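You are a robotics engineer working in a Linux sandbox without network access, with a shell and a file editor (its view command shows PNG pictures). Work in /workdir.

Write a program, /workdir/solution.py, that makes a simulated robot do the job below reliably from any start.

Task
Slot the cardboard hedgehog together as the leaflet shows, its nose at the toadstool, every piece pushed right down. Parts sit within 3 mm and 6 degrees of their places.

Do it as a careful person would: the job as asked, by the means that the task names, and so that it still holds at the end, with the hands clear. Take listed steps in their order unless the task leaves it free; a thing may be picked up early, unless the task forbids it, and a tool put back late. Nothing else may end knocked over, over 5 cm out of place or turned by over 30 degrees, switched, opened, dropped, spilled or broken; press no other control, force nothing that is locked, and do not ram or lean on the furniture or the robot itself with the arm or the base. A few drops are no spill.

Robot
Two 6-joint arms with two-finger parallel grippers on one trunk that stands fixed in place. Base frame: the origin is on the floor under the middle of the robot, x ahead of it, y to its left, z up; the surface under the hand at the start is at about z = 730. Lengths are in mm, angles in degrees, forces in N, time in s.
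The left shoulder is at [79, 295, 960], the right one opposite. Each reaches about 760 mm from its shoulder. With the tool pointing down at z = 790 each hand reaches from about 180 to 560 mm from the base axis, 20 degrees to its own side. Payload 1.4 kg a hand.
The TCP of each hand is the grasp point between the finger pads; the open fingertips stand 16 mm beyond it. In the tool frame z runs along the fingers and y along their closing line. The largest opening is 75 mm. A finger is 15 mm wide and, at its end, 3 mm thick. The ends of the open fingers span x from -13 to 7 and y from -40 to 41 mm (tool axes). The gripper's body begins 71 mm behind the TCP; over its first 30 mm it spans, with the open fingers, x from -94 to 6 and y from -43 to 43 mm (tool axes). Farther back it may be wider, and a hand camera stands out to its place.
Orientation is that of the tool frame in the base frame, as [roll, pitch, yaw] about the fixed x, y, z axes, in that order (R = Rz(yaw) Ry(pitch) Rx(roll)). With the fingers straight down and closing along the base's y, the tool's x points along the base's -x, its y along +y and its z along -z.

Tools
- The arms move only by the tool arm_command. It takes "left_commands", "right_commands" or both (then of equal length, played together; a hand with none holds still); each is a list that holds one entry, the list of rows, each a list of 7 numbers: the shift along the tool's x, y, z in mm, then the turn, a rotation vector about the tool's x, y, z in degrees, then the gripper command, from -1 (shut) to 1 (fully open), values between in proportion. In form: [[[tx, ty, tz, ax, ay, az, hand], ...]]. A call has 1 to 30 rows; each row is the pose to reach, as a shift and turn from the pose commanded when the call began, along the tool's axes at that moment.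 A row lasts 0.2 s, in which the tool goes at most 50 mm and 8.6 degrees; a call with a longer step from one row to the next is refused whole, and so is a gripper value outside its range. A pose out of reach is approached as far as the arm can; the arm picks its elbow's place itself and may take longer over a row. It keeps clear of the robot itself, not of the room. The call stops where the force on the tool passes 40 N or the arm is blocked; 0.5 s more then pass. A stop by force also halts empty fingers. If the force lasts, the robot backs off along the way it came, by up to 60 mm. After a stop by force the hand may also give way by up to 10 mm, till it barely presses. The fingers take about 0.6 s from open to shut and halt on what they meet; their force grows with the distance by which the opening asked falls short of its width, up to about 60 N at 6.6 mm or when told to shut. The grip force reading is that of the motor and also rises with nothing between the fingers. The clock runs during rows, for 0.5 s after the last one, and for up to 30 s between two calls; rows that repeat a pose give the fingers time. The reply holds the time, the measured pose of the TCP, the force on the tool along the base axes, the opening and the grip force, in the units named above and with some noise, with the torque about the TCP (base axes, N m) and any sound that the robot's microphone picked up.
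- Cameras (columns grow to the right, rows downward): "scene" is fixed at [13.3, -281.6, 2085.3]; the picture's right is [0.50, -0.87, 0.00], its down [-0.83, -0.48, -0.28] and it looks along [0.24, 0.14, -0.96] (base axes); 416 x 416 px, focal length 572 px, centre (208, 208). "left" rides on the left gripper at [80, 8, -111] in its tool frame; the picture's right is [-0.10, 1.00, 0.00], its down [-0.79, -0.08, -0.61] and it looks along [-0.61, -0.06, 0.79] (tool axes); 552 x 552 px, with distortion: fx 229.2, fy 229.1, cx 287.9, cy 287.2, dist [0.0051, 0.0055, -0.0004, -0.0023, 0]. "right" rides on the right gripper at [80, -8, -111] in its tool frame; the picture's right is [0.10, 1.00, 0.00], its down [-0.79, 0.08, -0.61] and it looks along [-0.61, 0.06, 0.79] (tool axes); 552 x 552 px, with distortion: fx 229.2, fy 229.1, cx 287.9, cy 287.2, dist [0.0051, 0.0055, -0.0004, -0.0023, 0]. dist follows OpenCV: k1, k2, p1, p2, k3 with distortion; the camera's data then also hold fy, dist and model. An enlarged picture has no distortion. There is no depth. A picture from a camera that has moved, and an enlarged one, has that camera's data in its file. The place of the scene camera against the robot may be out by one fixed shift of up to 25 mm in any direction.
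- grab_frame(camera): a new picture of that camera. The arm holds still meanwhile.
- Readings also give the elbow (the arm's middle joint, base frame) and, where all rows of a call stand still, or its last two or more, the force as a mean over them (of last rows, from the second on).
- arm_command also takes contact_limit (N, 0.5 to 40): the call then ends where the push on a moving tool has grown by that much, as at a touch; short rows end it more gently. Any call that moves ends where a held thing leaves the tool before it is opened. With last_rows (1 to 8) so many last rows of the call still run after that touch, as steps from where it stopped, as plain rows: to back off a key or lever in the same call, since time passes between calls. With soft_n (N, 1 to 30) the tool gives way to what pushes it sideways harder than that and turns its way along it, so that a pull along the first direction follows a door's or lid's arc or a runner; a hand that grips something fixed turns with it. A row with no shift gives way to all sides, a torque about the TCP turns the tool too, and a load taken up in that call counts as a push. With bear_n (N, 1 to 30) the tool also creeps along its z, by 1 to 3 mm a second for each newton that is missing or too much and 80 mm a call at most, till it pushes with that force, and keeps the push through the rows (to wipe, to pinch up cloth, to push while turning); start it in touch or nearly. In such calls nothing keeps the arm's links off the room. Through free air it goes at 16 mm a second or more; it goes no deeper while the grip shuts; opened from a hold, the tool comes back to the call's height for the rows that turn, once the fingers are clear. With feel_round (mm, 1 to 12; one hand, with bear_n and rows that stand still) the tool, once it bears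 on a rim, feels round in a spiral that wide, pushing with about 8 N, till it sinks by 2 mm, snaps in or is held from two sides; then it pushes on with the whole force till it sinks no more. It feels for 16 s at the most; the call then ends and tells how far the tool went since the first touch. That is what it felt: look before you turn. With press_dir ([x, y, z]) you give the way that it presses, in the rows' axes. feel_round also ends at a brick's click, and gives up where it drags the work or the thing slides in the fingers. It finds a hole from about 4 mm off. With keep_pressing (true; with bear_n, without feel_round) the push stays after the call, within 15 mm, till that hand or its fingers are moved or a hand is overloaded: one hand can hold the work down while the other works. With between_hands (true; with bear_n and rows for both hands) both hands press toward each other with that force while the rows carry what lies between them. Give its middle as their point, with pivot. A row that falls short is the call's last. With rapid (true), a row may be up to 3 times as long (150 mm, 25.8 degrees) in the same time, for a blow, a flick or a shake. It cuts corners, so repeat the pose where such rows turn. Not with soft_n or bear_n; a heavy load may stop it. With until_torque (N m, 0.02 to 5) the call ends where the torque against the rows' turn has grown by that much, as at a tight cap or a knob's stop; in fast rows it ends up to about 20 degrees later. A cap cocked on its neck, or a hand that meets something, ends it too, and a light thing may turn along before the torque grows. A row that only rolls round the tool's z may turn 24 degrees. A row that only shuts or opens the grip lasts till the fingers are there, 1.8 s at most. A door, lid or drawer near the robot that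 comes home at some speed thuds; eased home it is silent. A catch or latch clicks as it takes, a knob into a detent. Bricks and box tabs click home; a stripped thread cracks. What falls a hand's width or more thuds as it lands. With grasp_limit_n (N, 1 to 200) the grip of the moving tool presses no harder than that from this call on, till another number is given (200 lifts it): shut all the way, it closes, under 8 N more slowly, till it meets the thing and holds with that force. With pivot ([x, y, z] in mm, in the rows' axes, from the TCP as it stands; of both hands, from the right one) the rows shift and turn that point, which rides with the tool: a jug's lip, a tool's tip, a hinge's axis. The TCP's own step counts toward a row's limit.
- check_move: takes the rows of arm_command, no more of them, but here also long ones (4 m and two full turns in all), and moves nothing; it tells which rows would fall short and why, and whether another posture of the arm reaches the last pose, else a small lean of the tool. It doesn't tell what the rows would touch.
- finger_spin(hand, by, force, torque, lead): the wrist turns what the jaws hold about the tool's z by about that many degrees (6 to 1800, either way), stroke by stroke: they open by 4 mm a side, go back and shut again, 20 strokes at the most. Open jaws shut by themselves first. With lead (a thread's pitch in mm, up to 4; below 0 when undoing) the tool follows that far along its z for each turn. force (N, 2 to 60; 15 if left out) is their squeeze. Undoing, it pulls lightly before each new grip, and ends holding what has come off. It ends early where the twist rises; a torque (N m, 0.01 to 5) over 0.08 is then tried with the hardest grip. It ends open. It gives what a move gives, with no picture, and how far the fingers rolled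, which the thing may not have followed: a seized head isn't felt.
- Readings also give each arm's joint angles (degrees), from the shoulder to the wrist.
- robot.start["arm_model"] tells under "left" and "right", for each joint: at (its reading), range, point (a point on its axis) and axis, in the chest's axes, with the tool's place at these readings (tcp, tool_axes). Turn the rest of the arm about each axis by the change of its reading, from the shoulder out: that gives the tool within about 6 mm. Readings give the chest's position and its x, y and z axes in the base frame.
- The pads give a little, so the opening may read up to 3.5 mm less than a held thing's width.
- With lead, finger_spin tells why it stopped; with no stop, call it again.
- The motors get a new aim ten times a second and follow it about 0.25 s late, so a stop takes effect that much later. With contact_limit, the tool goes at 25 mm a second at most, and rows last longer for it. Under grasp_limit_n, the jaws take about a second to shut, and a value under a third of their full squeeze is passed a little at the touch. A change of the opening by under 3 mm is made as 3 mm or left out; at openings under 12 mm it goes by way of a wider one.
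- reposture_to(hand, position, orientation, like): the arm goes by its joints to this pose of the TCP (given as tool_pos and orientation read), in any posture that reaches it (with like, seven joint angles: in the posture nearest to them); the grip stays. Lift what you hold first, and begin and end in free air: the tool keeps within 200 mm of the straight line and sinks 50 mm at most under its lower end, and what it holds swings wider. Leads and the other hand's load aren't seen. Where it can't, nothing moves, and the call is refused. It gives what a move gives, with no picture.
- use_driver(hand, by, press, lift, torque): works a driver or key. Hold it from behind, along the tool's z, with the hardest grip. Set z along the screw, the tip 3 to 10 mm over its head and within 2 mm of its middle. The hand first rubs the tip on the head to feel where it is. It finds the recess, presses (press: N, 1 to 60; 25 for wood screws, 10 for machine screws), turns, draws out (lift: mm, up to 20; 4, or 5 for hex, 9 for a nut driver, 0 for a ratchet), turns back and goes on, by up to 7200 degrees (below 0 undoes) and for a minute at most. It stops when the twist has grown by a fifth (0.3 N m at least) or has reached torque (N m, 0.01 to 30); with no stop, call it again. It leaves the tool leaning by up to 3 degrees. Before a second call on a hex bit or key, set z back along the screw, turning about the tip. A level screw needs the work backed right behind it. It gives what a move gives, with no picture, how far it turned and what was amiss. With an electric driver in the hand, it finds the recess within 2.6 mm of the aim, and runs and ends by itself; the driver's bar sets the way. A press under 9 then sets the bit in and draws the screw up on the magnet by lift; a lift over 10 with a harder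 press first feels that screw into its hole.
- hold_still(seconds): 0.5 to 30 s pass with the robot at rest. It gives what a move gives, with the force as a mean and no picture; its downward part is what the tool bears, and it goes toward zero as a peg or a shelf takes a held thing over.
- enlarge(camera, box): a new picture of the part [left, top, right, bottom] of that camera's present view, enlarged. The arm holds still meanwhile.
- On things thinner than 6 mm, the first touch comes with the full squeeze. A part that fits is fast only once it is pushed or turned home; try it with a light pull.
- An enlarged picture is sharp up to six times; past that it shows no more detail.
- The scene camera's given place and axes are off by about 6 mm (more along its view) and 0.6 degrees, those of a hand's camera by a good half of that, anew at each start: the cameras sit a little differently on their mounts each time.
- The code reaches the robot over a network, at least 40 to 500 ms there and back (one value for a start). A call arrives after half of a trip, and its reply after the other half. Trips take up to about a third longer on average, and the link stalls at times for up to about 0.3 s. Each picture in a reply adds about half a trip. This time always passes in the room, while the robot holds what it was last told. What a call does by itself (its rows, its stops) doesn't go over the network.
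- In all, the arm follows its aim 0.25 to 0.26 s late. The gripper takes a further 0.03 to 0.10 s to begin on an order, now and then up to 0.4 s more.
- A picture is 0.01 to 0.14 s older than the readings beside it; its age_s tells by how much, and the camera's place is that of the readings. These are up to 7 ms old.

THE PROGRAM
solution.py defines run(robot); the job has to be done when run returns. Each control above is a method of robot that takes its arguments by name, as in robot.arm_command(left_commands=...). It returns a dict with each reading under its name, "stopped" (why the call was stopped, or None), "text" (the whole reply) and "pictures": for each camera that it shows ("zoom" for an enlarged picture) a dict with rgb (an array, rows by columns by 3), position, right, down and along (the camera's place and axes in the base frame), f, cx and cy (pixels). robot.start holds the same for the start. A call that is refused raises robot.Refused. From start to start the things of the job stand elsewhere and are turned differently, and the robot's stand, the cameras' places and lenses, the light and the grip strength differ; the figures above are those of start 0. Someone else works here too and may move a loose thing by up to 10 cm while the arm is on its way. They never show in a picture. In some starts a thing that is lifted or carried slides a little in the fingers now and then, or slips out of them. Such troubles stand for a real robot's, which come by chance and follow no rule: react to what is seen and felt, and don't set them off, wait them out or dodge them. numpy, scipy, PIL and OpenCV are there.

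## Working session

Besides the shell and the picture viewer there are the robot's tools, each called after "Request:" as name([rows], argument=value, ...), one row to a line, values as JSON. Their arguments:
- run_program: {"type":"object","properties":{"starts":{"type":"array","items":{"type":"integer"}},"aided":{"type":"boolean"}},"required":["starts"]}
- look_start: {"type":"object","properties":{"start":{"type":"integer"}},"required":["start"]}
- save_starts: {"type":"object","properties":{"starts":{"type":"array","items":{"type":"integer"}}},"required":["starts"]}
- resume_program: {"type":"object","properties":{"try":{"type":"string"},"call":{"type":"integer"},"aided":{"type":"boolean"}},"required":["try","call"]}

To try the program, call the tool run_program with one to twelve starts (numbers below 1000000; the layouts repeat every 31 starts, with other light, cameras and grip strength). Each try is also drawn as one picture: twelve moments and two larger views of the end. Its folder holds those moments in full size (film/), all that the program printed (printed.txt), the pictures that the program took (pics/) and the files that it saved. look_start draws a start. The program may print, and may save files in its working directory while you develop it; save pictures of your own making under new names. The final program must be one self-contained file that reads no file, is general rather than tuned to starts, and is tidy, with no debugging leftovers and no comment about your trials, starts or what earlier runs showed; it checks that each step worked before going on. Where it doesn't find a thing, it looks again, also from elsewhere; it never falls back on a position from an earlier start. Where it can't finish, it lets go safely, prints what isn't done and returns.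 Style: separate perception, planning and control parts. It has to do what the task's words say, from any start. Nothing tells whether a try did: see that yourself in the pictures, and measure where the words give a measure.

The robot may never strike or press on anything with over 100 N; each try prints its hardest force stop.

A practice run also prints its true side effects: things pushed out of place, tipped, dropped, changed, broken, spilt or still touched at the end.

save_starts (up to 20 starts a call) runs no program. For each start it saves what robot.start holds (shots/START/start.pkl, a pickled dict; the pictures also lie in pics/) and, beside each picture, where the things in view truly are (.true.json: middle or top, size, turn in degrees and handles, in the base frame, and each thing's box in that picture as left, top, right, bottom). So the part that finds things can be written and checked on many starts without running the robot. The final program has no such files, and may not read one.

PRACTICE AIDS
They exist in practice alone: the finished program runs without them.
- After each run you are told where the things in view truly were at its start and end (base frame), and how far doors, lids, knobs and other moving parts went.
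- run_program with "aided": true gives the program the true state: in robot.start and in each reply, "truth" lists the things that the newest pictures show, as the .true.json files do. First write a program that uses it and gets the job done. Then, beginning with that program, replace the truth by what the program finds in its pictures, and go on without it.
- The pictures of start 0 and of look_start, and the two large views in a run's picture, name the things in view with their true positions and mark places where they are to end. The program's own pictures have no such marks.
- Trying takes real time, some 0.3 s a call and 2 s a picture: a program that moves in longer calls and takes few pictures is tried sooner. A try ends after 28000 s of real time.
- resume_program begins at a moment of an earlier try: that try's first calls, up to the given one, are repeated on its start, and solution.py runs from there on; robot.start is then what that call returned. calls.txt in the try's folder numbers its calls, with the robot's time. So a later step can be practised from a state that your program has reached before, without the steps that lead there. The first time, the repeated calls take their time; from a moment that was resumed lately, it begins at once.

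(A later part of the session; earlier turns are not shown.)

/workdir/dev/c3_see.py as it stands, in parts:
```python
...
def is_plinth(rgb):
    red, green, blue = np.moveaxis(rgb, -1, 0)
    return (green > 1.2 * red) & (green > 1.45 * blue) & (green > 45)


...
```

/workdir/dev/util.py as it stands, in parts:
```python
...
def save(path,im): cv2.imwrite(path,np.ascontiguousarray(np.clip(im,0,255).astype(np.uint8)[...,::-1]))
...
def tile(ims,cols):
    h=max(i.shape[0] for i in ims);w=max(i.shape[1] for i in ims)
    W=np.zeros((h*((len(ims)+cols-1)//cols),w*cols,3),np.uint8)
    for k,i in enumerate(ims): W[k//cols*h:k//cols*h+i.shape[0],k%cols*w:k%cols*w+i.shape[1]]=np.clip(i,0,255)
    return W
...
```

Request:
run_program(starts=[0,2,3,4,7,11,12,13,20,30])

```text
start 0: the program ran to its end; ended at 330 s after 187 calls; force stops 1, the hardest at 44 N; side effects: none; picture: runs/026_start0/film.png
truly, at the start (base frame, mm): leg arch middle [450.0, 210.0, 778.0], turned -90.0 degrees; leg arch middle [450.0, -410.0, 778.0], turned -90.0 degrees; hedgehog flank middle [300.0, -93.0, 773.0], turned -90.0 degrees; hedgehog flank middle [245.0, -93.0, 773.0], turned -90.0 degrees; yellow spiny rib middle [450.0, 120.0, 777.0], turned -90.0 degrees; orange spiny rib middle [450.0, 75.0, 781.0], turned -90.0 degrees; red spiny rib middle [285.0, 165.0, 785.0], turned -90.0 degrees; brown spiny rib middle [285.0, 75.0, 788.0], turned -90.0 degrees; brown spiny rib middle [285.0, -365.0, 788.0], turned -90.0 degrees; red spiny rib middle [285.0, -275.0, 785.0], turned -90.0 degrees; orange spiny rib middle [450.0, -320.0, 781.0], turned -90.0 degrees; yellow spiny rib middle [285.0, -320.0, 777.0], turned -90.0 degrees; ear piece middle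 [450.0, 165.0, 775.0], turned -90.0 degrees; nose piece middle [450.0, -275.0, 767.0], turned -90.0 degrees; card apple middle [285.0, -410.0, 783.0], turned 0.0 degrees; card toadstool middle [285.0, 210.0, 776.0], turned 0.0 degrees
truly, at the end (base frame, mm): leg arch middle [425.0, -53.0, 785.0], turned -90.0 degrees; leg arch middle [425.0, -168.0, 785.0], turned -90.0 degrees; hedgehog flank middle [436.0, -92.0, 813.0], turned -90.0 degrees; hedgehog flank middle [414.0, -92.0, 813.0], turned -90.0 degrees; yellow spiny rib middle [450.0, 120.0, 777.0], turned -90.0 degrees; orange spiny rib middle [450.0, 75.0, 781.0], turned -90.0 degrees; red spiny rib middle [285.0, 165.0, 785.0], turned -90.0 degrees; brown spiny rib middle [425.0, -111.0, 844.0], turned -90.0 degrees; brown spiny rib middle [285.0, -364.0, 788.0], turned -90.0 degrees; red spiny rib middle [285.0, -275.0, 785.0], turned -90.0 degrees; orange spiny rib middle [450.0, -320.0, 781.0], turned -90.0 degrees; yellow spiny rib middle [285.0, -320.0, 777.0], turned -90.0 degrees; nose piece middle [450.0, -275.0, 767.0], turned -90.0 degrees; card apple middle [285.0, -410.0, 783.0], turned 0.0 degrees; card toadstool middle [285.0, 210.0, 776.0], turned 0.0 degrees; hedgehog board middle [365.0, -100.0, 747.0], turned -90.0 degrees
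STOPPED stopped in row 1 (right hand): the force on the tool passed its limit at 44 N (the readings are from after the stop); the commanded pose is now the measured one [-0.5  5.7  4.2 -8.  -0.2 -1.2] .0]
chest position: [-0.1, 0.1, 959.9]
chest axes: [[1.0, 0.0, 0.0], [0.0, 1.0, 0.0], [0.0, 0.0, 1.0]]
stops so far: 1, the hardest at 44 N
stopped in row 1 (right hand): the force on the tool passed its limit at 44 N (the readings are from after the stop); the commanded pose is now the measured one
TROUBLE the right arm was stopped

start 2: the program ran to its end; ended at 657 s after 520 calls; force stops 0; side effects: none; picture: runs/026_start2/film.png
truly, at the start (base frame, mm): leg arch middle [550.0, 210.0, 778.0], turned -90.0 degrees; leg arch middle [550.0, -410.0, 778.0], turned -90.0 degrees; hedgehog flank middle [400.0, -93.0, 773.0], turned -90.0 degrees; hedgehog flank middle [345.0, -93.0, 773.0], turned -90.0 degrees; yellow spiny rib middle [550.0, 120.0, 777.0], turned -90.0 degrees; orange spiny rib middle [550.0, 75.0, 781.0], turned -90.0 degrees; red spiny rib middle [385.0, 165.0, 785.0], turned -90.0 degrees; brown spiny rib middle [385.0, 75.0, 788.0], turned -90.0 degrees; brown spiny rib middle [385.0, -365.0, 788.0], turned -90.0 degrees; red spiny rib middle [385.0, -275.0, 785.0], turned -90.0 degrees; orange spiny rib middle [550.0, -320.0, 781.0], turned -90.0 degrees; yellow spiny rib middle [385.0, -320.0, 777.0], turned -90.0 degrees; ear piece middle [550.0, 165.0, 775.0], turned -90.0 degrees; nose piece middle [550.0, -275.0, 767.0], turned -90.0 degrees; card apple middle [385.0, -410.0, 783.0], turned 0.0 degrees; card toadstool middle [385.0, 210.0, 776.0], turned 0.0 degrees
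truly, at the end (base frame, mm): leg arch middle [522.0, -53.0, 785.0], turned -90.0 degrees; hedgehog flank middle [533.0, -92.0, 813.0], turned -90.0 degrees; hedgehog flank middle [511.0, -92.0, 813.0], turned -90.0 degrees; yellow spiny rib middle [522.0, -41.0, 832.0], turned -89.0 degrees; orange spiny rib middle [522.0, -65.0, 836.0], turned -89.0 degrees; red spiny rib middle [522.0, -87.0, 840.0], turned -90.0 degrees; brown spiny rib middle [523.0, -110.0, 844.0], turned -89.0 degrees; brown spiny rib middle [523.0, -133.0, 844.0], turned -89.0 degrees; red spiny rib middle [523.0, -156.0, 840.0], turned -90.0 degrees; orange spiny rib middle [523.0, -179.0, 836.0], turned -90.0 degrees; yellow spiny rib middle [523.0, -202.0, 832.0], turned -89.0 degrees; ear piece middle [522.0, -18.0, 833.0], turned -89.0 degrees; nose piece middle [522.0, 25.0, 814.0], turned -90.0 degrees; card apple middle [523.0, -121.0, 885.0], turned 91.0 degrees; card toadstool middle [476.0, 12.0, 783.0], turned -90.0 degrees; meadow plinth middle [523.0, -99.0, 759.0], turned -90.0 degrees

start 3: the program ran to its end; ended at 727 s after 514 calls; force stops 0; side effects: none; picture: runs/026_start3/film.png
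truly, at the start (base frame, mm): leg arch middle [550.0, 310.0, 778.0], turned -90.0 degrees; leg arch middle [550.0, -310.0, 778.0], turned -90.0 degrees; hedgehog flank middle [400.0, 7.0, 773.0], turned -90.0 degrees; hedgehog flank middle [345.0, 7.0, 773.0], turned -90.0 degrees; yellow spiny rib middle [550.0, 220.0, 777.0], turned -90.0 degrees; orange spiny rib middle [550.0, 175.0, 781.0], turned -90.0 degrees; red spiny rib middle [385.0, 265.0, 785.0], turned -90.0 degrees; brown spiny rib middle [385.0, 175.0, 788.0], turned -90.0 degrees; brown spiny rib middle [385.0, -265.0, 788.0], turned -90.0 degrees; red spiny rib middle [385.0, -175.0, 785.0], turned -90.0 degrees; orange spiny rib middle [550.0, -220.0, 781.0], turned -90.0 degrees; yellow spiny rib middle [385.0, -220.0, 777.0], turned -90.0 degrees; ear piece middle [550.0, 265.0, 775.0], turned -90.0 degrees; nose piece middle [550.0, -175.0, 767.0], turned -90.0 degrees; card apple middle [385.0, -310.0, 783.0], turned 0.0 degrees; card toadstool middle [385.0, 310.0, 776.0], turned 0.0 degrees
truly, at the end (base frame, mm): leg arch middle [523.0, 46.0, 785.0], turned -90.0 degrees; hedgehog flank middle [534.0, 7.0, 813.0], turned -90.0 degrees; hedgehog flank middle [512.0, 7.0, 813.0], turned -90.0 degrees; yellow spiny rib middle [523.0, 58.0, 832.0], turned -90.0 degrees; orange spiny rib middle [523.0, 35.0, 836.0], turned -90.0 degrees; red spiny rib middle [523.0, 12.0, 840.0], turned -90.0 degrees; brown spiny rib middle [523.0, -11.0, 844.0], turned -90.0 degrees; brown spiny rib middle [523.0, -34.0, 844.0], turned -90.0 degrees; red spiny rib middle [523.0, -57.0, 840.0], turned -90.0 degrees; orange spiny rib middle [524.0, -80.0, 836.0], turned -90.0 degrees; yellow spiny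 rib middle [524.0, -103.0, 832.0], turned -90.0 degrees; ear piece middle [523.0, 81.0, 833.0], turned -90.0 degrees; nose piece middle [522.0, 125.0, 814.0], turned -90.0 degrees; card apple middle [523.0, -23.0, 885.0], turned 91.0 degrees; card toadstool middle [476.0, 112.0, 783.0], turned -90.0 degrees; meadow plinth middle [523.0, 1.0, 759.0], turned -90.0 degrees

start 4: the program ran to its end; ended at 670 s after 543 calls; force stops 0; side effects: none; picture: runs/026_start4/film.png
truly, at the start (base frame, mm): leg arch middle [450.0, 260.0, 778.0], turned -90.0 degrees; leg arch middle [450.0, -360.0, 778.0], turned -90.0 degrees; hedgehog flank middle [300.0, -43.0, 773.0], turned -90.0 degrees; hedgehog flank middle [245.0, -43.0, 773.0], turned -90.0 degrees; yellow spiny rib middle [450.0, 170.0, 777.0], turned -90.0 degrees; orange spiny rib middle [450.0, 125.0, 781.0], turned -90.0 degrees; red spiny rib middle [285.0, 215.0, 785.0], turned -90.0 degrees; brown spiny rib middle [285.0, 125.0, 788.0], turned -90.0 degrees; brown spiny rib middle [285.0, -315.0, 788.0], turned -90.0 degrees; red spiny rib middle [285.0, -225.0, 785.0], turned -90.0 degrees; orange spiny rib middle [450.0, -270.0, 781.0], turned -90.0 degrees; yellow spiny rib middle [285.0, -270.0, 777.0], turned -90.0 degrees; ear piece middle [450.0, 215.0, 775.0], turned -90.0 degrees; nose piece middle [450.0, -225.0, 767.0], turned -90.0 degrees; card apple middle [285.0, -360.0, 783.0], turned 0.0 degrees; card toadstool middle [285.0, 260.0, 776.0], turned 0.0 degrees
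truly, at the end (base frame, mm): leg arch middle [425.0, -3.0, 785.0], turned -90.0 degrees; leg arch middle [424.0, -119.0, 785.0], turned -90.0 degrees; hedgehog flank middle [436.0, -42.0, 813.0], turned -90.0 degrees; hedgehog flank middle [414.0, -42.0, 813.0], turned -90.0 degrees; yellow spiny rib middle [425.0, 8.0, 832.0], turned -90.0 degrees; orange spiny rib middle [425.0, -15.0, 836.0], turned -90.0 degrees; red spiny rib middle [425.0, -38.0, 840.0], turned -90.0 degrees; brown spiny rib middle [424.0, -61.0, 844.0], turned -90.0 degrees; brown spiny rib middle [424.0, -84.0, 844.0], turned -90.0 degrees; red spiny rib middle [424.0, -107.0, 840.0], turned -90.0 degrees; orange spiny rib middle [424.0, -130.0, 836.0], turned -90.0 degrees; yellow spiny rib middle [424.0, -153.0, 832.0], turned -90.0 degrees; ear piece middle [425.0, 31.0, 833.0], turned -90.0 degrees; nose piece middle [425.0, 74.0, 814.0], turned -90.0 degrees; card apple middle [424.0, -73.0, 885.0], turned 90.0 degrees; card toadstool middle [378.0, 62.0, 783.0], turned -90.0 degrees

start 7: the program ran to its end; ended at 143 s after 104 calls; force stops 1, the hardest at 40 N; side effects: hog side is still touched; picture: runs/026_start7/film.png
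truly, at the start (base frame, mm): leg arch middle [500.0, 310.0, 778.0], turned -90.0 degrees; leg arch middle [500.0, -310.0, 778.0], turned -90.0 degrees; hedgehog flank middle [350.0, 7.0, 773.0], turned -90.0 degrees; hedgehog flank middle [295.0, 7.0, 773.0], turned -90.0 degrees; yellow spiny rib middle [500.0, 220.0, 777.0], turned -90.0 degrees; orange spiny rib middle [500.0, 175.0, 781.0], turned -90.0 degrees; red spiny rib middle [335.0, 265.0, 785.0], turned -90.0 degrees; brown spiny rib middle [335.0, 175.0, 788.0], turned -90.0 degrees; brown spiny rib middle [335.0, -265.0, 788.0], turned -90.0 degrees; red spiny rib middle [335.0, -175.0, 785.0], turned -90.0 degrees; orange spiny rib middle [500.0, -220.0, 781.0], turned -90.0 degrees; yellow spiny rib middle [335.0, -220.0, 777.0], turned -90.0 degrees; ear piece middle [500.0, 265.0, 775.0], turned -90.0 degrees; nose piece middle [500.0, -175.0, 767.0], turned -90.0 degrees; card apple middle [335.0, -310.0, 783.0], turned 0.0 degrees; card toadstool middle [335.0, 310.0, 776.0], turned 0.0 degrees
truly, at the end (base frame, mm): leg arch middle [474.0, 46.0, 785.0], turned -90.0 degrees; leg arch middle [475.0, -70.0, 785.0], turned -90.0 degrees; hedgehog flank middle [350.0, 7.0, 773.0], turned -90.0 degrees; hedgehog flank middle [295.0, 7.0, 773.0], turned -90.0 degrees; yellow spiny rib middle [500.0, 220.0, 777.0], turned -90.0 degrees; orange spiny rib middle [500.0, 175.0, 781.0], turned -90.0 degrees; red spiny rib middle [335.0, 265.0, 785.0], turned -90.0 degrees; brown spiny rib middle [335.0, 175.0, 788.0], turned -90.0 degrees; brown spiny rib middle [335.0, -265.0, 788.0], turned -90.0 degrees; red spiny rib middle [335.0, -175.0, 785.0], turned -90.0 degrees; orange spiny rib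 middle [500.0, -220.0, 781.0], turned -90.0 degrees; yellow spiny rib middle [335.0, -220.0, 777.0], turned -90.0 degrees; ear piece middle [500.0, 265.0, 775.0], turned -90.0 degrees; nose piece middle [500.0, -175.0, 767.0], turned -90.0 degrees; card apple middle [335.0, -310.0, 783.0], turned 0.0 degrees; card toadstool middle [335.0, 310.0, 776.0], turned 0.0 degrees
STOPPED stopped in row 1 (right hand): the force on the tool passed its limit at 40 N (the readings are from after the stop); the commanded pose is now the measured one [ 0.5  0.3  0.4 -0.8  0.4  0.3] 0.0]
chest position: [0.0, 0.2, 960.0]
chest axes: [[1.0, 0.0, 0.0], [0.0, 1.0, 0.0], [0.0, 0.0, 1.0]]
stops so far: 1, the hardest at 40 N
stopped in row 1 (right hand): the force on the tool passed its limit at 40 N (the readings are from after the stop); the commanded pose is now the measured one
TROUBLE the right arm was stopped

start 11: the program ran to its end; ended at 296 s after 232 calls; force stops 0; side effects: hog rib is still touched; picture: runs/026_start11/film.png
truly, at the start (base frame, mm): leg arch middle [500.0, 160.0, 778.0], turned -90.0 degrees; leg arch middle [500.0, -460.0, 778.0], turned -90.0 degrees; hedgehog flank middle [350.0, -143.0, 773.0], turned -90.0 degrees; hedgehog flank middle [295.0, -143.0, 773.0], turned -90.0 degrees; yellow spiny rib middle [500.0, 70.0, 777.0], turned -90.0 degrees; orange spiny rib middle [500.0, 25.0, 781.0], turned -90.0 degrees; red spiny rib middle [335.0, 115.0, 785.0], turned -90.0 degrees; brown spiny rib middle [335.0, 25.0, 788.0], turned -90.0 degrees; brown spiny rib middle [335.0, -415.0, 788.0], turned -90.0 degrees; red spiny rib middle [335.0, -325.0, 785.0], turned -90.0 degrees; orange spiny rib middle [500.0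, -370.0, 781.0], turned -90.0 degrees; yellow spiny rib middle [335.0, -370.0, 777.0], turned -90.0 degrees; ear piece middle [500.0, 115.0, 775.0], turned -90.0 degrees; nose piece middle [500.0, -325.0, 767.0], turned -90.0 degrees; card apple middle [335.0, -460.0, 783.0], turned 0.0 degrees; card toadstool middle [335.0, 160.0, 776.0], turned 0.0 degrees
truly, at the end (base frame, mm): leg arch middle [474.0, -103.0, 785.0], turned -90.0 degrees; leg arch middle [474.0, -218.0, 785.0], turned -90.0 degrees; hedgehog flank middle [486.0, -142.0, 813.0], turned -90.0 degrees; hedgehog flank middle [464.0, -142.0, 813.0], turned -90.0 degrees; yellow spiny rib middle [500.0, 70.0, 777.0], turned -90.0 degrees; orange spiny rib middle [500.0, 25.0, 781.0], turned -90.0 degrees; red spiny rib middle [335.0, 115.0, 785.0], turned -90.0 degrees; brown spiny rib middle [472.0, -161.0, 889.0], turned -90.0 degrees; brown spiny rib middle [335.0, -415.0, 788.0], turned -90.0 degrees; red spiny rib middle [335.0, -325.0, 785.0], turned -90.0 degrees; orange spiny rib middle [500.0, -370.0, 781.0], turned -90.0 degrees; yellow spiny rib middle [335.0, -370.0, 777.0], turned -90.0 degrees; ear piece middle [500.0, 115.0, 775.0], turned -90.0 degrees; nose piece middle [500.0, -325.0, 767.0], turned -90.0 degrees; card apple middle [335.0, -460.0, 783.0], turned 0.0 degrees; meadow plinth middle [475.0, -149.0, 759.0], turned -90.0 degrees
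TROUBLE the brown rib won't go in

start 12: the program ran to its end; ended at 625 s after 498 calls; force stops 0; side effects: none; picture: runs/026_start12/film.png
truly, at the start (base frame, mm): leg arch middle [500.0, 360.0, 778.0], turned -90.0 degrees; leg arch middle [500.0, -260.0, 778.0], turned -90.0 degrees; hedgehog flank middle [350.0, 57.0, 773.0], turned -90.0 degrees; hedgehog flank middle [295.0, 57.0, 773.0], turned -90.0 degrees; yellow spiny rib middle [500.0, 270.0, 777.0], turned -90.0 degrees; orange spiny rib middle [500.0, 225.0, 781.0], turned -90.0 degrees; red spiny rib middle [335.0, 315.0, 785.0], turned -90.0 degrees; brown spiny rib middle [335.0, 225.0, 788.0], turned -90.0 degrees; brown spiny rib middle [335.0, -215.0, 788.0], turned -90.0 degrees; red spiny rib middle [335.0, -125.0, 785.0], turned -90.0 degrees; orange spiny rib middle [500.0, -170.0, 781.0], turned -90.0 degrees; yellow spiny rib middle [335.0, -170.0, 777.0], turned -90.0 degrees; ear piece middle [500.0, 315.0, 775.0], turned -90.0 degrees; nose piece middle [500.0, -125.0, 767.0], turned -90.0 degrees; card apple middle [335.0, -260.0, 783.0], turned 0.0 degrees; card toadstool middle [335.0, 360.0, 776.0], turned 0.0 degrees
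truly, at the end (base frame, mm): leg arch middle [475.0, 96.0, 785.0], turned -90.0 degrees; leg arch middle [475.0, -19.0, 785.0], turned -90.0 degrees; hedgehog flank middle [486.0, 57.0, 813.0], turned -90.0 degrees; hedgehog flank middle [464.0, 57.0, 813.0], turned -90.0 degrees; yellow spiny rib middle [475.0, 107.0, 832.0], turned -90.0 degrees; orange spiny rib middle [474.0, 84.0, 836.0], turned -90.0 degrees; red spiny rib middle [474.0, 61.0, 840.0], turned -90.0 degrees; brown spiny rib middle [474.0, 15.0, 844.0], turned -90.0 degrees; brown spiny rib middle [474.0, 38.0, 844.0], turned -90.0 degrees; red spiny rib middle [474.0, -8.0, 840.0], turned -90.0 degrees; orange spiny rib middle [474.0, -31.0, 836.0], turned -90.0 degrees; yellow spiny rib middle [474.0, -54.0, 832.0], turned -91.0 degrees; ear piece middle [475.0, 130.0, 833.0], turned -90.0 degrees; nose piece middle [475.0, 174.0, 814.0], turned -90.0 degrees; card apple middle [474.0, 27.0, 885.0], turned 90.0 degrees; card toadstool middle [429.0, 161.0, 783.0], turned -90.0 degrees

start 13: the program ran to its end; ended at 261 s after 202 calls; force stops 0; side effects: hog rib is still touched; picture: runs/026_start13/film.png
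truly, at the start (base frame, mm): leg arch middle [550.0, 260.0, 778.0], turned -90.0 degrees; leg arch middle [550.0, -360.0, 778.0], turned -90.0 degrees; hedgehog flank middle [400.0, -43.0, 773.0], turned -90.0 degrees; hedgehog flank middle [345.0, -43.0, 773.0], turned -90.0 degrees; yellow spiny rib middle [550.0, 170.0, 777.0], turned -90.0 degrees; orange spiny rib middle [550.0, 125.0, 781.0], turned -90.0 degrees; red spiny rib middle [385.0, 215.0, 785.0], turned -90.0 degrees; brown spiny rib middle [385.0, 125.0, 788.0], turned -90.0 degrees; brown spiny rib middle [385.0, -315.0, 788.0], turned -90.0 degrees; red spiny rib middle [385.0, -225.0, 785.0], turned -90.0 degrees; orange spiny rib middle [550.0, -270.0, 781.0], turned -90.0 degrees; yellow spiny rib middle [385.0, -270.0, 777.0], turned -90.0 degrees; ear piece middle [550.0, 215.0, 775.0], turned -90.0 degrees; nose piece middle [550.0, -225.0, 767.0], turned -90.0 degrees; card apple middle [385.0, -360.0, 783.0], turned 0.0 degrees; card toadstool middle [385.0, 260.0, 776.0], turned 0.0 degrees
truly, at the end (base frame, mm): leg arch middle [526.0, -4.0, 785.0], turned -90.0 degrees; leg arch middle [526.0, -119.0, 785.0], turned -90.0 degrees; hedgehog flank middle [536.0, -43.0, 813.0], turned -90.0 degrees; hedgehog flank middle [514.0, -43.0, 813.0], turned -90.0 degrees; yellow spiny rib middle [550.0, 170.0, 777.0], turned -90.0 degrees; orange spiny rib middle [550.0, 125.0, 781.0], turned -90.0 degrees; red spiny rib middle [385.0, 215.0, 785.0], turned -90.0 degrees; brown spiny rib middle [529.0, -62.0, 866.0], turned -89.0 degrees; brown spiny rib middle [385.0, -315.0, 788.0], turned -90.0 degrees; red spiny rib middle [385.0, -225.0, 785.0], turned -90.0 degrees; orange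 spiny rib middle [550.0, -270.0, 781.0], turned -90.0 degrees; yellow spiny rib middle [385.0, -270.0, 777.0], turned -90.0 degrees; ear piece middle [550.0, 215.0, 775.0], turned -90.0 degrees; nose piece middle [550.0, -225.0, 767.0], turned -90.0 degrees; card apple middle [385.0, -360.0, 783.0], turned 0.0 degrees; card toadstool middle [385.0, 260.0, 776.0], turned 0.0 degrees
TROUBLE the left arm can't reach far enough

start 20: the program ran to its end; ended at 80 s after 52 calls; force stops 0; side effects: none; picture: runs/026_start20/film.png
truly, at the start (base frame, mm): leg arch middle [500.0, 210.0, 778.0], turned -90.0 degrees; leg arch middle [500.0, -410.0, 778.0], turned -90.0 degrees; hedgehog flank middle [350.0, -93.0, 773.0], turned -90.0 degrees; hedgehog flank middle [295.0, -93.0, 773.0], turned -90.0 degrees; yellow spiny rib middle [500.0, 120.0, 777.0], turned -90.0 degrees; orange spiny rib middle [500.0, 75.0, 781.0], turned -90.0 degrees; red spiny rib middle [335.0, 165.0, 785.0], turned -90.0 degrees; brown spiny rib middle [335.0, 75.0, 788.0], turned -90.0 degrees; brown spiny rib middle [335.0, -365.0, 788.0], turned -90.0 degrees; red spiny rib middle [335.0, -275.0, 785.0], turned -90.0 degrees; orange spiny rib middle [500.0, -320.0, 781.0], turned -90.0 degrees; yellow spiny rib middle [335.0, -320.0, 777.0], turned -90.0 degrees; ear piece middle [500.0, 165.0, 775.0], turned -90.0 degrees; nose piece middle [500.0, -275.0, 767.0], turned -90.0 degrees; card apple middle [335.0, -410.0, 783.0], turned 0.0 degrees; card toadstool middle [335.0, 210.0, 776.0], turned 0.0 degrees
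truly, at the end (base frame, mm): leg arch middle [500.0, 210.0, 778.0], turned -90.0 degrees; leg arch middle [500.0, -410.0, 778.0], turned -90.0 degrees; hedgehog flank middle [350.0, -93.0, 773.0], turned -90.0 degrees; hedgehog flank middle [295.0, -93.0, 773.0], turned -90.0 degrees; yellow spiny rib middle [500.0, 120.0, 777.0], turned -90.0 degrees; orange spiny rib middle [500.0, 75.0, 781.0], turned -90.0 degrees; red spiny rib middle [335.0, 165.0, 785.0], turned -90.0 degrees; brown spiny rib middle [335.0, 75.0, 788.0], turned -90.0 degrees; brown spiny rib middle [335.0, -365.0, 788.0], turned -90.0 degrees; orange spiny rib middle [500.0, -320.0, 781.0], turned -90.0 degrees; yellow spiny rib middle [335.0, -320.0, 777.0], turned -90.0 degrees; ear piece middle [500.0, 165.0, 775.0], turned -90.0 degrees; nose piece middle [500.0, -275.0, 767.0], turned -90.0 degrees; card apple middle [335.0, -410.0, 783.0], turned 0.0 degrees; card toadstool middle [335.0, 210.0, 776.0], turned 0.0 degrees; meadow plinth middle [475.0, -100.0, 759.0], turned -90.0 degrees
TROUBLE the fingers missed the leg arch

start 30: the program ran to its end; ended at 828 s after 497 calls; force stops 0; side effects: none; picture: runs/026_start30/film.png
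truly, at the start (base frame, mm): leg arch middle [450.0, 360.0, 778.0], turned -90.0 degrees; leg arch middle [450.0, -260.0, 778.0], turned -90.0 degrees; hedgehog flank middle [300.0, 57.0, 773.0], turned -90.0 degrees; hedgehog flank middle [245.0, 57.0, 773.0], turned -90.0 degrees; yellow spiny rib middle [450.0, 270.0, 777.0], turned -90.0 degrees; orange spiny rib middle [450.0, 225.0, 781.0], turned -90.0 degrees; red spiny rib middle [285.0, 315.0, 785.0], turned -90.0 degrees; brown spiny rib middle [285.0, 225.0, 788.0], turned -90.0 degrees; brown spiny rib middle [285.0, -215.0, 788.0], turned -90.0 degrees; red spiny rib middle [285.0, -125.0, 785.0], turned -90.0 degrees; orange spiny rib middle [450.0, -170.0, 781.0], turned -90.0 degrees; yellow spiny rib middle [285.0, -170.0, 777.0], turned -90.0 degrees; ear piece middle [450.0, 315.0, 775.0], turned -90.0 degrees; nose piece middle [450.0, -125.0, 767.0], turned -90.0 degrees; card apple middle [285.0, -260.0, 783.0], turned 0.0 degrees; card toadstool middle [285.0, 360.0, 776.0], turned 0.0 degrees
truly, at the end (base frame, mm): leg arch middle [424.0, 96.0, 785.0], turned -90.0 degrees; leg arch middle [424.0, -19.0, 785.0], turned -90.0 degrees; hedgehog flank middle [435.0, 57.0, 813.0], turned -90.0 degrees; hedgehog flank middle [413.0, 57.0, 813.0], turned -90.0 degrees; yellow spiny rib middle [424.0, 107.0, 832.0], turned -90.0 degrees; orange spiny rib middle [424.0, 84.0, 836.0], turned -90.0 degrees; red spiny rib middle [424.0, 62.0, 840.0], turned -90.0 degrees; brown spiny rib middle [424.0, 16.0, 844.0], turned -90.0 degrees; brown spiny rib middle [424.0, 39.0, 844.0], turned -90.0 degrees; red spiny rib middle [424.0, -8.0, 840.0], turned -89.0 degrees; orange spiny rib middle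 [424.0, -30.0, 836.0], turned -90.0 degrees; yellow spiny rib middle [424.0, -53.0, 832.0], turned -90.0 degrees; ear piece middle [424.0, 130.0, 833.0], turned -90.0 degrees; nose piece middle [424.0, 174.0, 814.0], turned -90.0 degrees; card apple middle [424.0, 27.0, 885.0], turned 91.0 degrees; card toadstool middle [378.0, 162.0, 783.0], turned 90.0 degrees
```

```bash
cd /workdir; ls runs/026_start0; for s in 0 7 20; do echo "== $s"; tail -12 runs/026_start$s/log.txt | cut -c1-150; tail -3 runs/026_start$s/calls.txt | cut -c1-300; done; grep -c UNSOUND runs/026_*/log.txt; grep fingers runs/026_*/log.txt | cut -c10-
```

```text
calls.txt
ck_0.pkl
ck_1.pkl
ck_2.pkl
film
film.png
log.txt
out.pkl
pics
printed.txt
solution.py
== 0
  steered [-1.7  1.2 -1.4  0.2  0.3 -0.1] [-1.5, 1.1, 2.0]
left look [ 1.1 -0.3  0.6 -0.  -0.3  0.1] 119 97 1.0 0.96 [30.   0.7  0. ] 
  at [-0.1  1.1 -0.1  0.1  0.   0. ] [-1.5, 1.1, 2.0]
  steered [ 1.   1.2  0.9 -0.1 -0.3  0.2] [-0.3, 1.7, 0.5]
right look [-0.5 -0.1 -0.4  0.  -0.  -0. ] 126 219 1.0 0.86 [29.9  1.  -0. ] 
measure brown rib [ 0.3  0.2 -0.3  0.3 -0.   0.1] [0.03 0.03 0.03 0.03 0.03 0.04] [0.61]
===== brown rib right 22.1 [ 6.  0. 44.] [ 0.17  0.   -0.98]
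post left [-46.  99. 292.] [ 0.34 -0.59 -0.73] [ 41.   2.  96.  38.  78. -16.]
   again [((51), (320), (0.24), (0.74)), ((82), (373), (1.0), (0.78)), ((79), (374), (1.0), (0.77)), ((0), (198), (0.12), (0.77)), ((0), (403), (0.1),
right look [11.5 16.3  5.3  0.3 -0.1  0. ] 82 373 1.0 0.78 [29.9  0.9  0. ] 
measure brown rib [-2.9  1.3 -0.3  0.9 -0.1 -1.3] [0.26 0.03 0.28 0.06 0.29 0.04] [0.31]
right look [ 0.2  1.4 -0.   0.1 -0.2  0.1] 70 328 0.98 0.72 [29.9  0.8  0. ] 
185 325.0 s grab_frame
186 328.2 s arm_command
187 329.5 s arm_command
== 7
  steered [-0.9 -0.8 -0.7 -0.2  0.2  0. ] [-0.6, -0.6, 2.8]
right look [ 0.4 -0.3  0.6  0.1 -0.1 -0.1] 140 314 1.0 0.87 [ 9.8 -0.1 -0. ] 
  at [ 0.1 -0.4  0.1 -0.1  0.1 -0. ] [-0.6, -0.6, 2.8]
  steered [ 0.6 -0.6  0.9  0.  -0.3  0.1] [1.1, 1.6, 1.3]
left look [ 0.1  0.1  0.2 -0.  -0.   0. ] 123 311 1.0 0.82 [ 9.7 -0.6 -0.1] 
measure leg arch [ 0.2  0.   0.1  0.  -0.   0.1] [0.02 0.03 0.04 0.08 0.05 0.06] [0.87]
CK 1 call 96
===== flank right 22.1 [-1.  0. 21.] [ 0.26  0.   -0.97]
post left [-56. 138. 257.] [ 0.34 -0.59 -0.73] [ 17.  -0. 104.  39.  63. -33.]
right look [ 1.4 -2.7 -1.8 -0.5 -0.2 -0.1] 118 221 1.0 0.81 [ 9.8 -0.5  0. ] 
measure flank [ 0.4  0.3  0.   0.  -0.4 -0.2] [0.13 0.09 0.17 0.26 0.09 0.02] [0.58]
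right look [ 0.  -0.1  0.9  0.  -0.   0.1] 61 177 1.0 0.91 [ 9.8 -0.5  0. ] 
102 140.6 s grab_frame
103 142.1 s arm_command
104 142.9 s arm_command
== 20
   again [((237), (372), (1.0), (0.04)), ((237), (372), (1.0), (0.04)), ((234), (372), (1.0), (0.04)), ((30), (356), (0.06), (0.04)), ((54), (369), (0
right look [-1.  -0.  -0.1  0.2 -0.1 -0. ] 237 372 1.0 0.04 [ 9.9 29.5  0. ] UNSOUND
   again [((183), (239), (0.99), (0.02)), ((183), (238), (0.99), (0.02)), ((183), (271), (0.99), (0.08)), ((25), (232), (0.07), (0.02)), ((31), (242),
right look [ 0.1 -1.3 -0.8  0.  -0.   0. ] 183 271 0.99 0.08 [ 9.8 27.4  0. ] UNSOUND
CK 0 call 44
===== leg arch left 22.5 [ 2.  0. 43.] [ 0.17  0.   -0.98]
post right [-34.  -4. 176.] [ 0.34  0.59 -0.73] [ 16.  10. 111.  26.  61. -35.]
   again [((8), (138), (0.23), (0.88)), ((8), (138), (0.23), (0.88)), ((8), (138), (0.26), (0.88)), ((0), (127), (0.2), (0.87)), ((1), (133), (0.14), 
left look [-2.2  3.1  0.3  0.3  0.2 -0. ] 8 138 0.23 0.88 [ 9.9 27.4  0. ] UNSOUND
measure leg arch [0. 0. 0. 0. 0. 0.] [2.  2.  0.3 1.5 0.3 1.5] [0.]
   again [((0), (121), (0.23), (0.9)), ((0), (122), (0.23), (0.91)), ((0), (121), (0.24), (0.9)), ((0), (94), (0.33), (0.9)), ((0), (126), (0.21), (0.
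left look [ 0.7  0.5 -0.7 -0.2  0.  -0. ] 0 122 0.23 0.91 [ 9.9 27.4  0. ] UNSOUND
50 76.7 s grab_frame
51 78.4 s arm_command
52 80.3 s arm_command
runs/026_start0/log.txt:1
runs/026_start11/log.txt:0
runs/026_start12/log.txt:2
runs/026_start13/log.txt:3
runs/026_start2/log.txt:8
runs/026_start20/log.txt:13
runs/026_start3/log.txt:6
runs/026_start30/log.txt:1
runs/026_start4/log.txt:8
runs/026_start7/log.txt:0
start0/log.txt:fingers [-0.73 -0.47  1.44  0.28  0.07  0.15] 0.9593023255813954
start0/log.txt:fingers [-4.25  1.45  1.88  0.15  0.13 -0.27] 0.872093023255814
start11/log.txt:fingers [ 2.31 -2.47  9.42 -0.25  0.18 -0.17] 0.8430232558139535
start11/log.txt:fingers [-1.19 -2.21 -3.85 -0.01 -0.33 -0.4 ] 0.9593023255813954
start12/log.txt:fingers [ 0.51 -1.22  1.3  -0.35  0.23  0.03] 0.9302325581395349
start12/log.txt:fingers [ 0.58  0.43  5.59  0.06  0.42 -0.  ] 0.9534883720930233
start13/log.txt:fingers [ 3.12 -2.51 -3.78  0.07 -0.    0.37] 0.9825581395348837
start13/log.txt:fingers [ 1.04 -5.86 -4.17 -0.04  0.06  0.44] 0.9709302325581395
start2/log.txt:fingers [ 2.   -0.21 -0.19  0.2  -0.21  0.21] 0.8197674418604651
start2/log.txt:fingers [-0.16  2.5  -2.29 -0.34 -0.23 -0.16] 0.9476744186046512
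start20/log.txt:fingers [-2.93 -0.84  6.    0.33 -0.32 -0.32] 0.9651162790697675
start20/log.txt:fingers [ 0.65 -3.03 -0.18  0.07 -0.17  0.1 ] 0.9883720930232558
start3/log.txt:fingers [ 2.32 -0.25  3.53 -0.05 -0.09  0.07] 0.9186046511627907
start3/log.txt:fingers [ 0.18 -2.44  0.67 -0.02  0.21 -0.34] 0.936046511627907
start30/log.txt:fingers [-1.14  0.81 11.72  0.1   0.17 -0.03] 0.9825581395348837
start30/log.txt:fingers [-3.09 -2.07 -0.82 -0.26  0.03  0.16] 0.9593023255813954
start4/log.txt:fingers [-0.28 -3.25  5.13 -0.19 -0.03 -0.06] 0.9941860465116279
start4/log.txt:fingers [-2.38 -3.76 -0.81 -0.   -0.01  0.11] 0.9767441860465116
start7/log.txt:fingers [-1.24 -1.12 -1.23  0.01  0.26 -0.07] 0.9476744186046512
start7/log.txt:fingers [-1.57 -0.46  2.2  -0.3   0.11  0.44] 0.9767441860465116
```

```bash
cd /workdir && head -14 runs/026_start20/log.txt | cut -c1-250; for s in 0 7 ; do cat runs/026_start$s/printed.txt | head -3 | cut -c1-400; ls runs/026_start$s/pics | tail -4; done; python3 - <<'EOF'
import sys; sys.path.insert(0,'dev')
from util import *
from PIL import Image
ims=[]
for s in (0,7):
    fs=sorted(glob.glob(f'runs/026_start{s}/pics/*.png'))[-3:]
    print(fs)
    ims+=[np.array(Image.open(f).convert('RGB').resize((460,460))) for f in fs]
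save('pics/m.png',tile(ims,3))
EOF
```

```text
search left -130 40 False [  52.8 -147.1    0.     0.     0.     4.2]
search left -77.18408584594727 -107.11517333984375 False [  81.1 -194.8    0.     0.     0.    13.1]
search left -130 -120 False [  44.2 -147.5    0.     0.     0.     5.6]
search left -85.81249618530273 -107.53367614746094 False [  56.  -155.7    0.     0.     0.     5. ]
search left -130 220 True [  62.8 -106.3    0.     0.     0.     4.2]
bearings ((251), (0), (1.0), (1.0))
plinth [9.99996469 0.50003803]
left look [ 0.4 -0.   0.9  0.1  0.1  0. ] 236 515 1.0 0.79 [10.2  0.4 -0. ] 
   again [((77), (112), (0.16), (0.11)), ((73), (133), (0.09), (0.15)), ((86), (116), (0.17), (0.12)), ((18), (92), (0.05), (0.11)), ((8), (133), (0.04), (0.1)), ((71), (123), (0.05), (0.1)), ((58), (108), (0.06), (0.08))]
left look [13.8 -7.2 -6.8 -0.9  5.3 -2.3] 86 116 0.17 0.12 [12.   8.5  0.3] UNSOUND
fingers [-2.93 -0.84  6.    0.33 -0.32 -0.32] 0.9651162790697675
   again [((9), (64), (0.06), (0.11)), ((13), (122), (0.09), (0.14)), ((13), (118), (0.09), (0.2)), ((4), (70), (0.09), (0.1)), ((2), (61), (0.05), (0.12)), ((6), (66), (0.07), (0.11)), ((0), (66), (0.05), (0.11))]
left look [-5.8 12.1  8.3 -2.6 -1.1  0.6] 13 118 0.09 0.2 [17.1  8.6  0.8] UNSOUND
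   again [((4), (40), (0.05), (0.05)), ((67), (177), (0.1), (0.17)), ((5), (458), (0.04), (0.89)), ((1), (45), (0.04), (0.06)), ((0), (47), (0.04), (0.07)), ((6), (49), (0.05), (0.07)), ((8), (34), (0.04), (0.05))]
STOPPED stopped in row 1 (right hand): the force on the tool passed its limit at 44 N (the readings are from after the stop); the commanded pose is now the measured one [-0.5  5.7  4.2 -8.  -0.2 -1.2] .0]
chest position: [-0.1, 0.1, 959.9]
chest axes: [[1.0, 0.0, 0.0], [0.0, 1.0, 0.0], [0.0, 0.0, 1.0]]
217_zoom.json
217_zoom.png
219_right.json
219_right.png
STOPPED stopped in row 1 (right hand): the force on the tool passed its limit at 40 N (the readings are from after the stop); the commanded pose is now the measured one [ 0.5  0.3  0.4 -0.8  0.4  0.3] 0.0]
chest position: [0.0, 0.2, 960.0]
chest axes: [[1.0, 0.0, 0.0], [0.0, 1.0, 0.0], [0.0, 0.0, 1.0]]
120_zoom.json
120_zoom.png
122_right.json
122_right.png
['runs/026_start0/pics/216_right.png', 'runs/026_start0/pics/217_zoom.png', 'runs/026_start0/pics/219_right.png']
['runs/026_start7/pics/119_right.png', 'runs/026_start7/pics/120_zoom.png', 'runs/026_start7/pics/122_right.png']
```

View /workdir/pics/m.png

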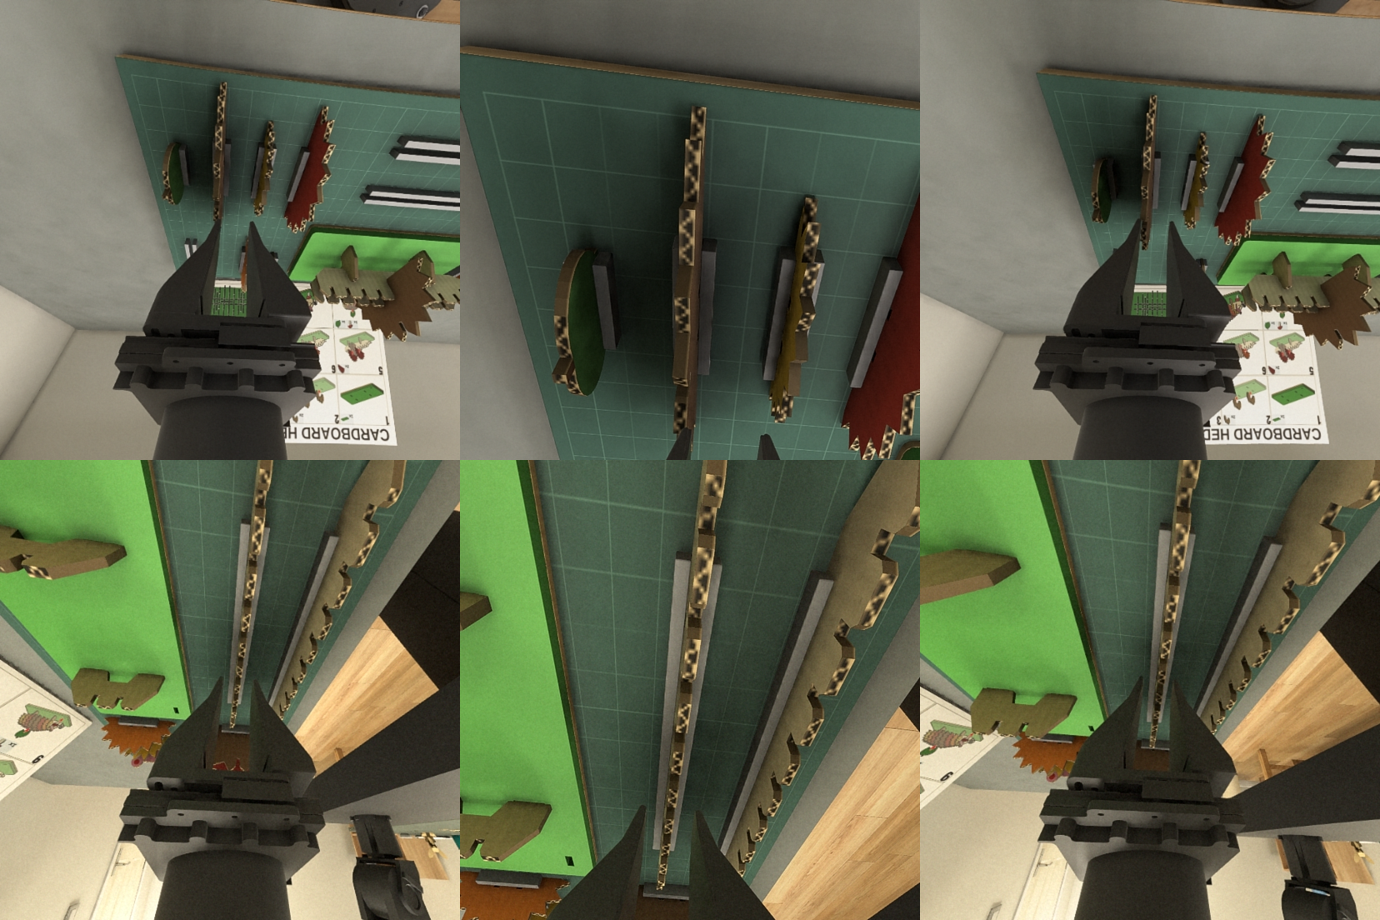

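```bash
cd /workdir && grep -n "" runs/026_start0/log.txt | sed -n 1,24p | cut -c1-210; python3 - <<'EOF'
import sys; sys.path.insert(0,'dev')
from util import *
from PIL import Image
fs=sorted(glob.glob(f'runs/026_start20/pics/*.png'))
print([f[-14:] for f in fs[:14]])
fs=[f for f in fs if 'left' in f][1:9]
ims=[np.array(Image.open(f).convert('RGB')) for f in fs]
for k in (0,2):
    m=is_plinth(cv2.GaussianBlur(ims[k].astype(np.float32),(0,0),1.2)); ims[k+1]=ims[k].copy(); ims[k+1][m]=(255,0,255)
save('pics/m.png',tile([cv2.resize(i,(380,380)) for i in ims],4))
EOF
```

```text
1:search left -130 40 True [ -18.4 -110.2    0.     0.     0.    -1.9]
2:bearings ((284), (0), (0.9701492537313433), (1.0))
3:plinth [9.99997084 0.50000571]
4:left look [ 0.4 -0.7  0.4  0.1  0.   0. ] 281 496 0.95 0.9 [10.2  0.2 -0. ] 
5:left look [-0.7  2.  -1.1  0.4 -0.1  0. ] 245 693 1.0 0.92 [10.1  0.2 -0. ] 
6:fingers [-0.73 -0.47  1.44  0.28  0.07  0.15] 0.9593023255813954
7:left look [ 0.4  2.2 -1.   0.4 -0.3  0.2] 150 355 1.0 0.73 [10.   0.3  0. ] 
8:left look [ 0.  -0.7  1.4 -0.3  0.1 -0. ] 263 818 1.0 0.86 [10.1  0.2 -0. ] 
9:left look [ 1.  -0.7  0.6 -0.2 -0.1  0. ] 266 797 1.0 0.86 [10.2  0.2 -0. ] 
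10:left look [ 1.3  0.1 -0.  -0.3 -0.1  0. ] 244 622 1.0 0.84 [10.2  0.3 -0. ] 
11:search right -130 -40 True [-0.9 -2.1  0.   0.   0.   3.4]
12:bearings ((265), (0), (0.9846153846153847), (1.0))
13:right look [-0.2  1.1  0.1 -0.2 -0.  -0. ] 268 631 0.98 0.9 [10.2  0.3  0. ] 
14:right look [-1.3 -1.7  0.3  0.2  0.2  0.1] 240 735 1.0 0.9 [10.2  0.3  0. ] 
15:fingers [-4.25  1.45  1.88  0.15  0.13 -0.27] 0.872093023255814
16:right look [ 0.3  0.   0.4 -0.3 -0.3  0.1] 176 362 1.0 0.77 [10.1  0.3 -0. ] 
17:right look [ 0.6  0.1 -0.2  0.3  0.1 -0.1] 265 779 1.0 0.86 [10.1  0.4  0. ] 
18:right look [ 0.8 -0.5 -0.   0.3 -0.2 -0.1] 271 835 1.0 0.85 [10.2  0.3  0. ] 
19:right look [ 0.3  0.1 -0.2  0.1 -0.1 -0. ] 217 659 1.0 0.85 [10.2  0.2 -0. ] 
20:CK 0 call 36
21:===== leg arch left 22.3 [ 2.  0. 43.] [ 0.17  0.   -0.98]
22:post right [-66. -86. 223.] [ 0.34  0.59 -0.73] [ 10. -11. 122.  41.  59. -43.]
23:left look [ 1.1 -0.1 -0.1 -0.2  0.1 -0.1] 59 318 1.0 0.93 [10.2  0.2 -0. ] 
24:measure leg arch [-0.2 -0.1 -0.1 -0.   0.2 -0. ] [0.1  0.02 0.18 0.06 0.21 0.03] [0.76]
['s/000_left.png', '/000_right.png', '/000_scene.png', 's/005_left.png', 's/007_left.png', 's/009_left.png', 's/012_left.png', 's/014_left.png', 's/015_left.png', 's/018_left.png', 's/019_zoom.png', 's/021_zoom.png', 's/024_left.png', 's/026_left.png']
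```

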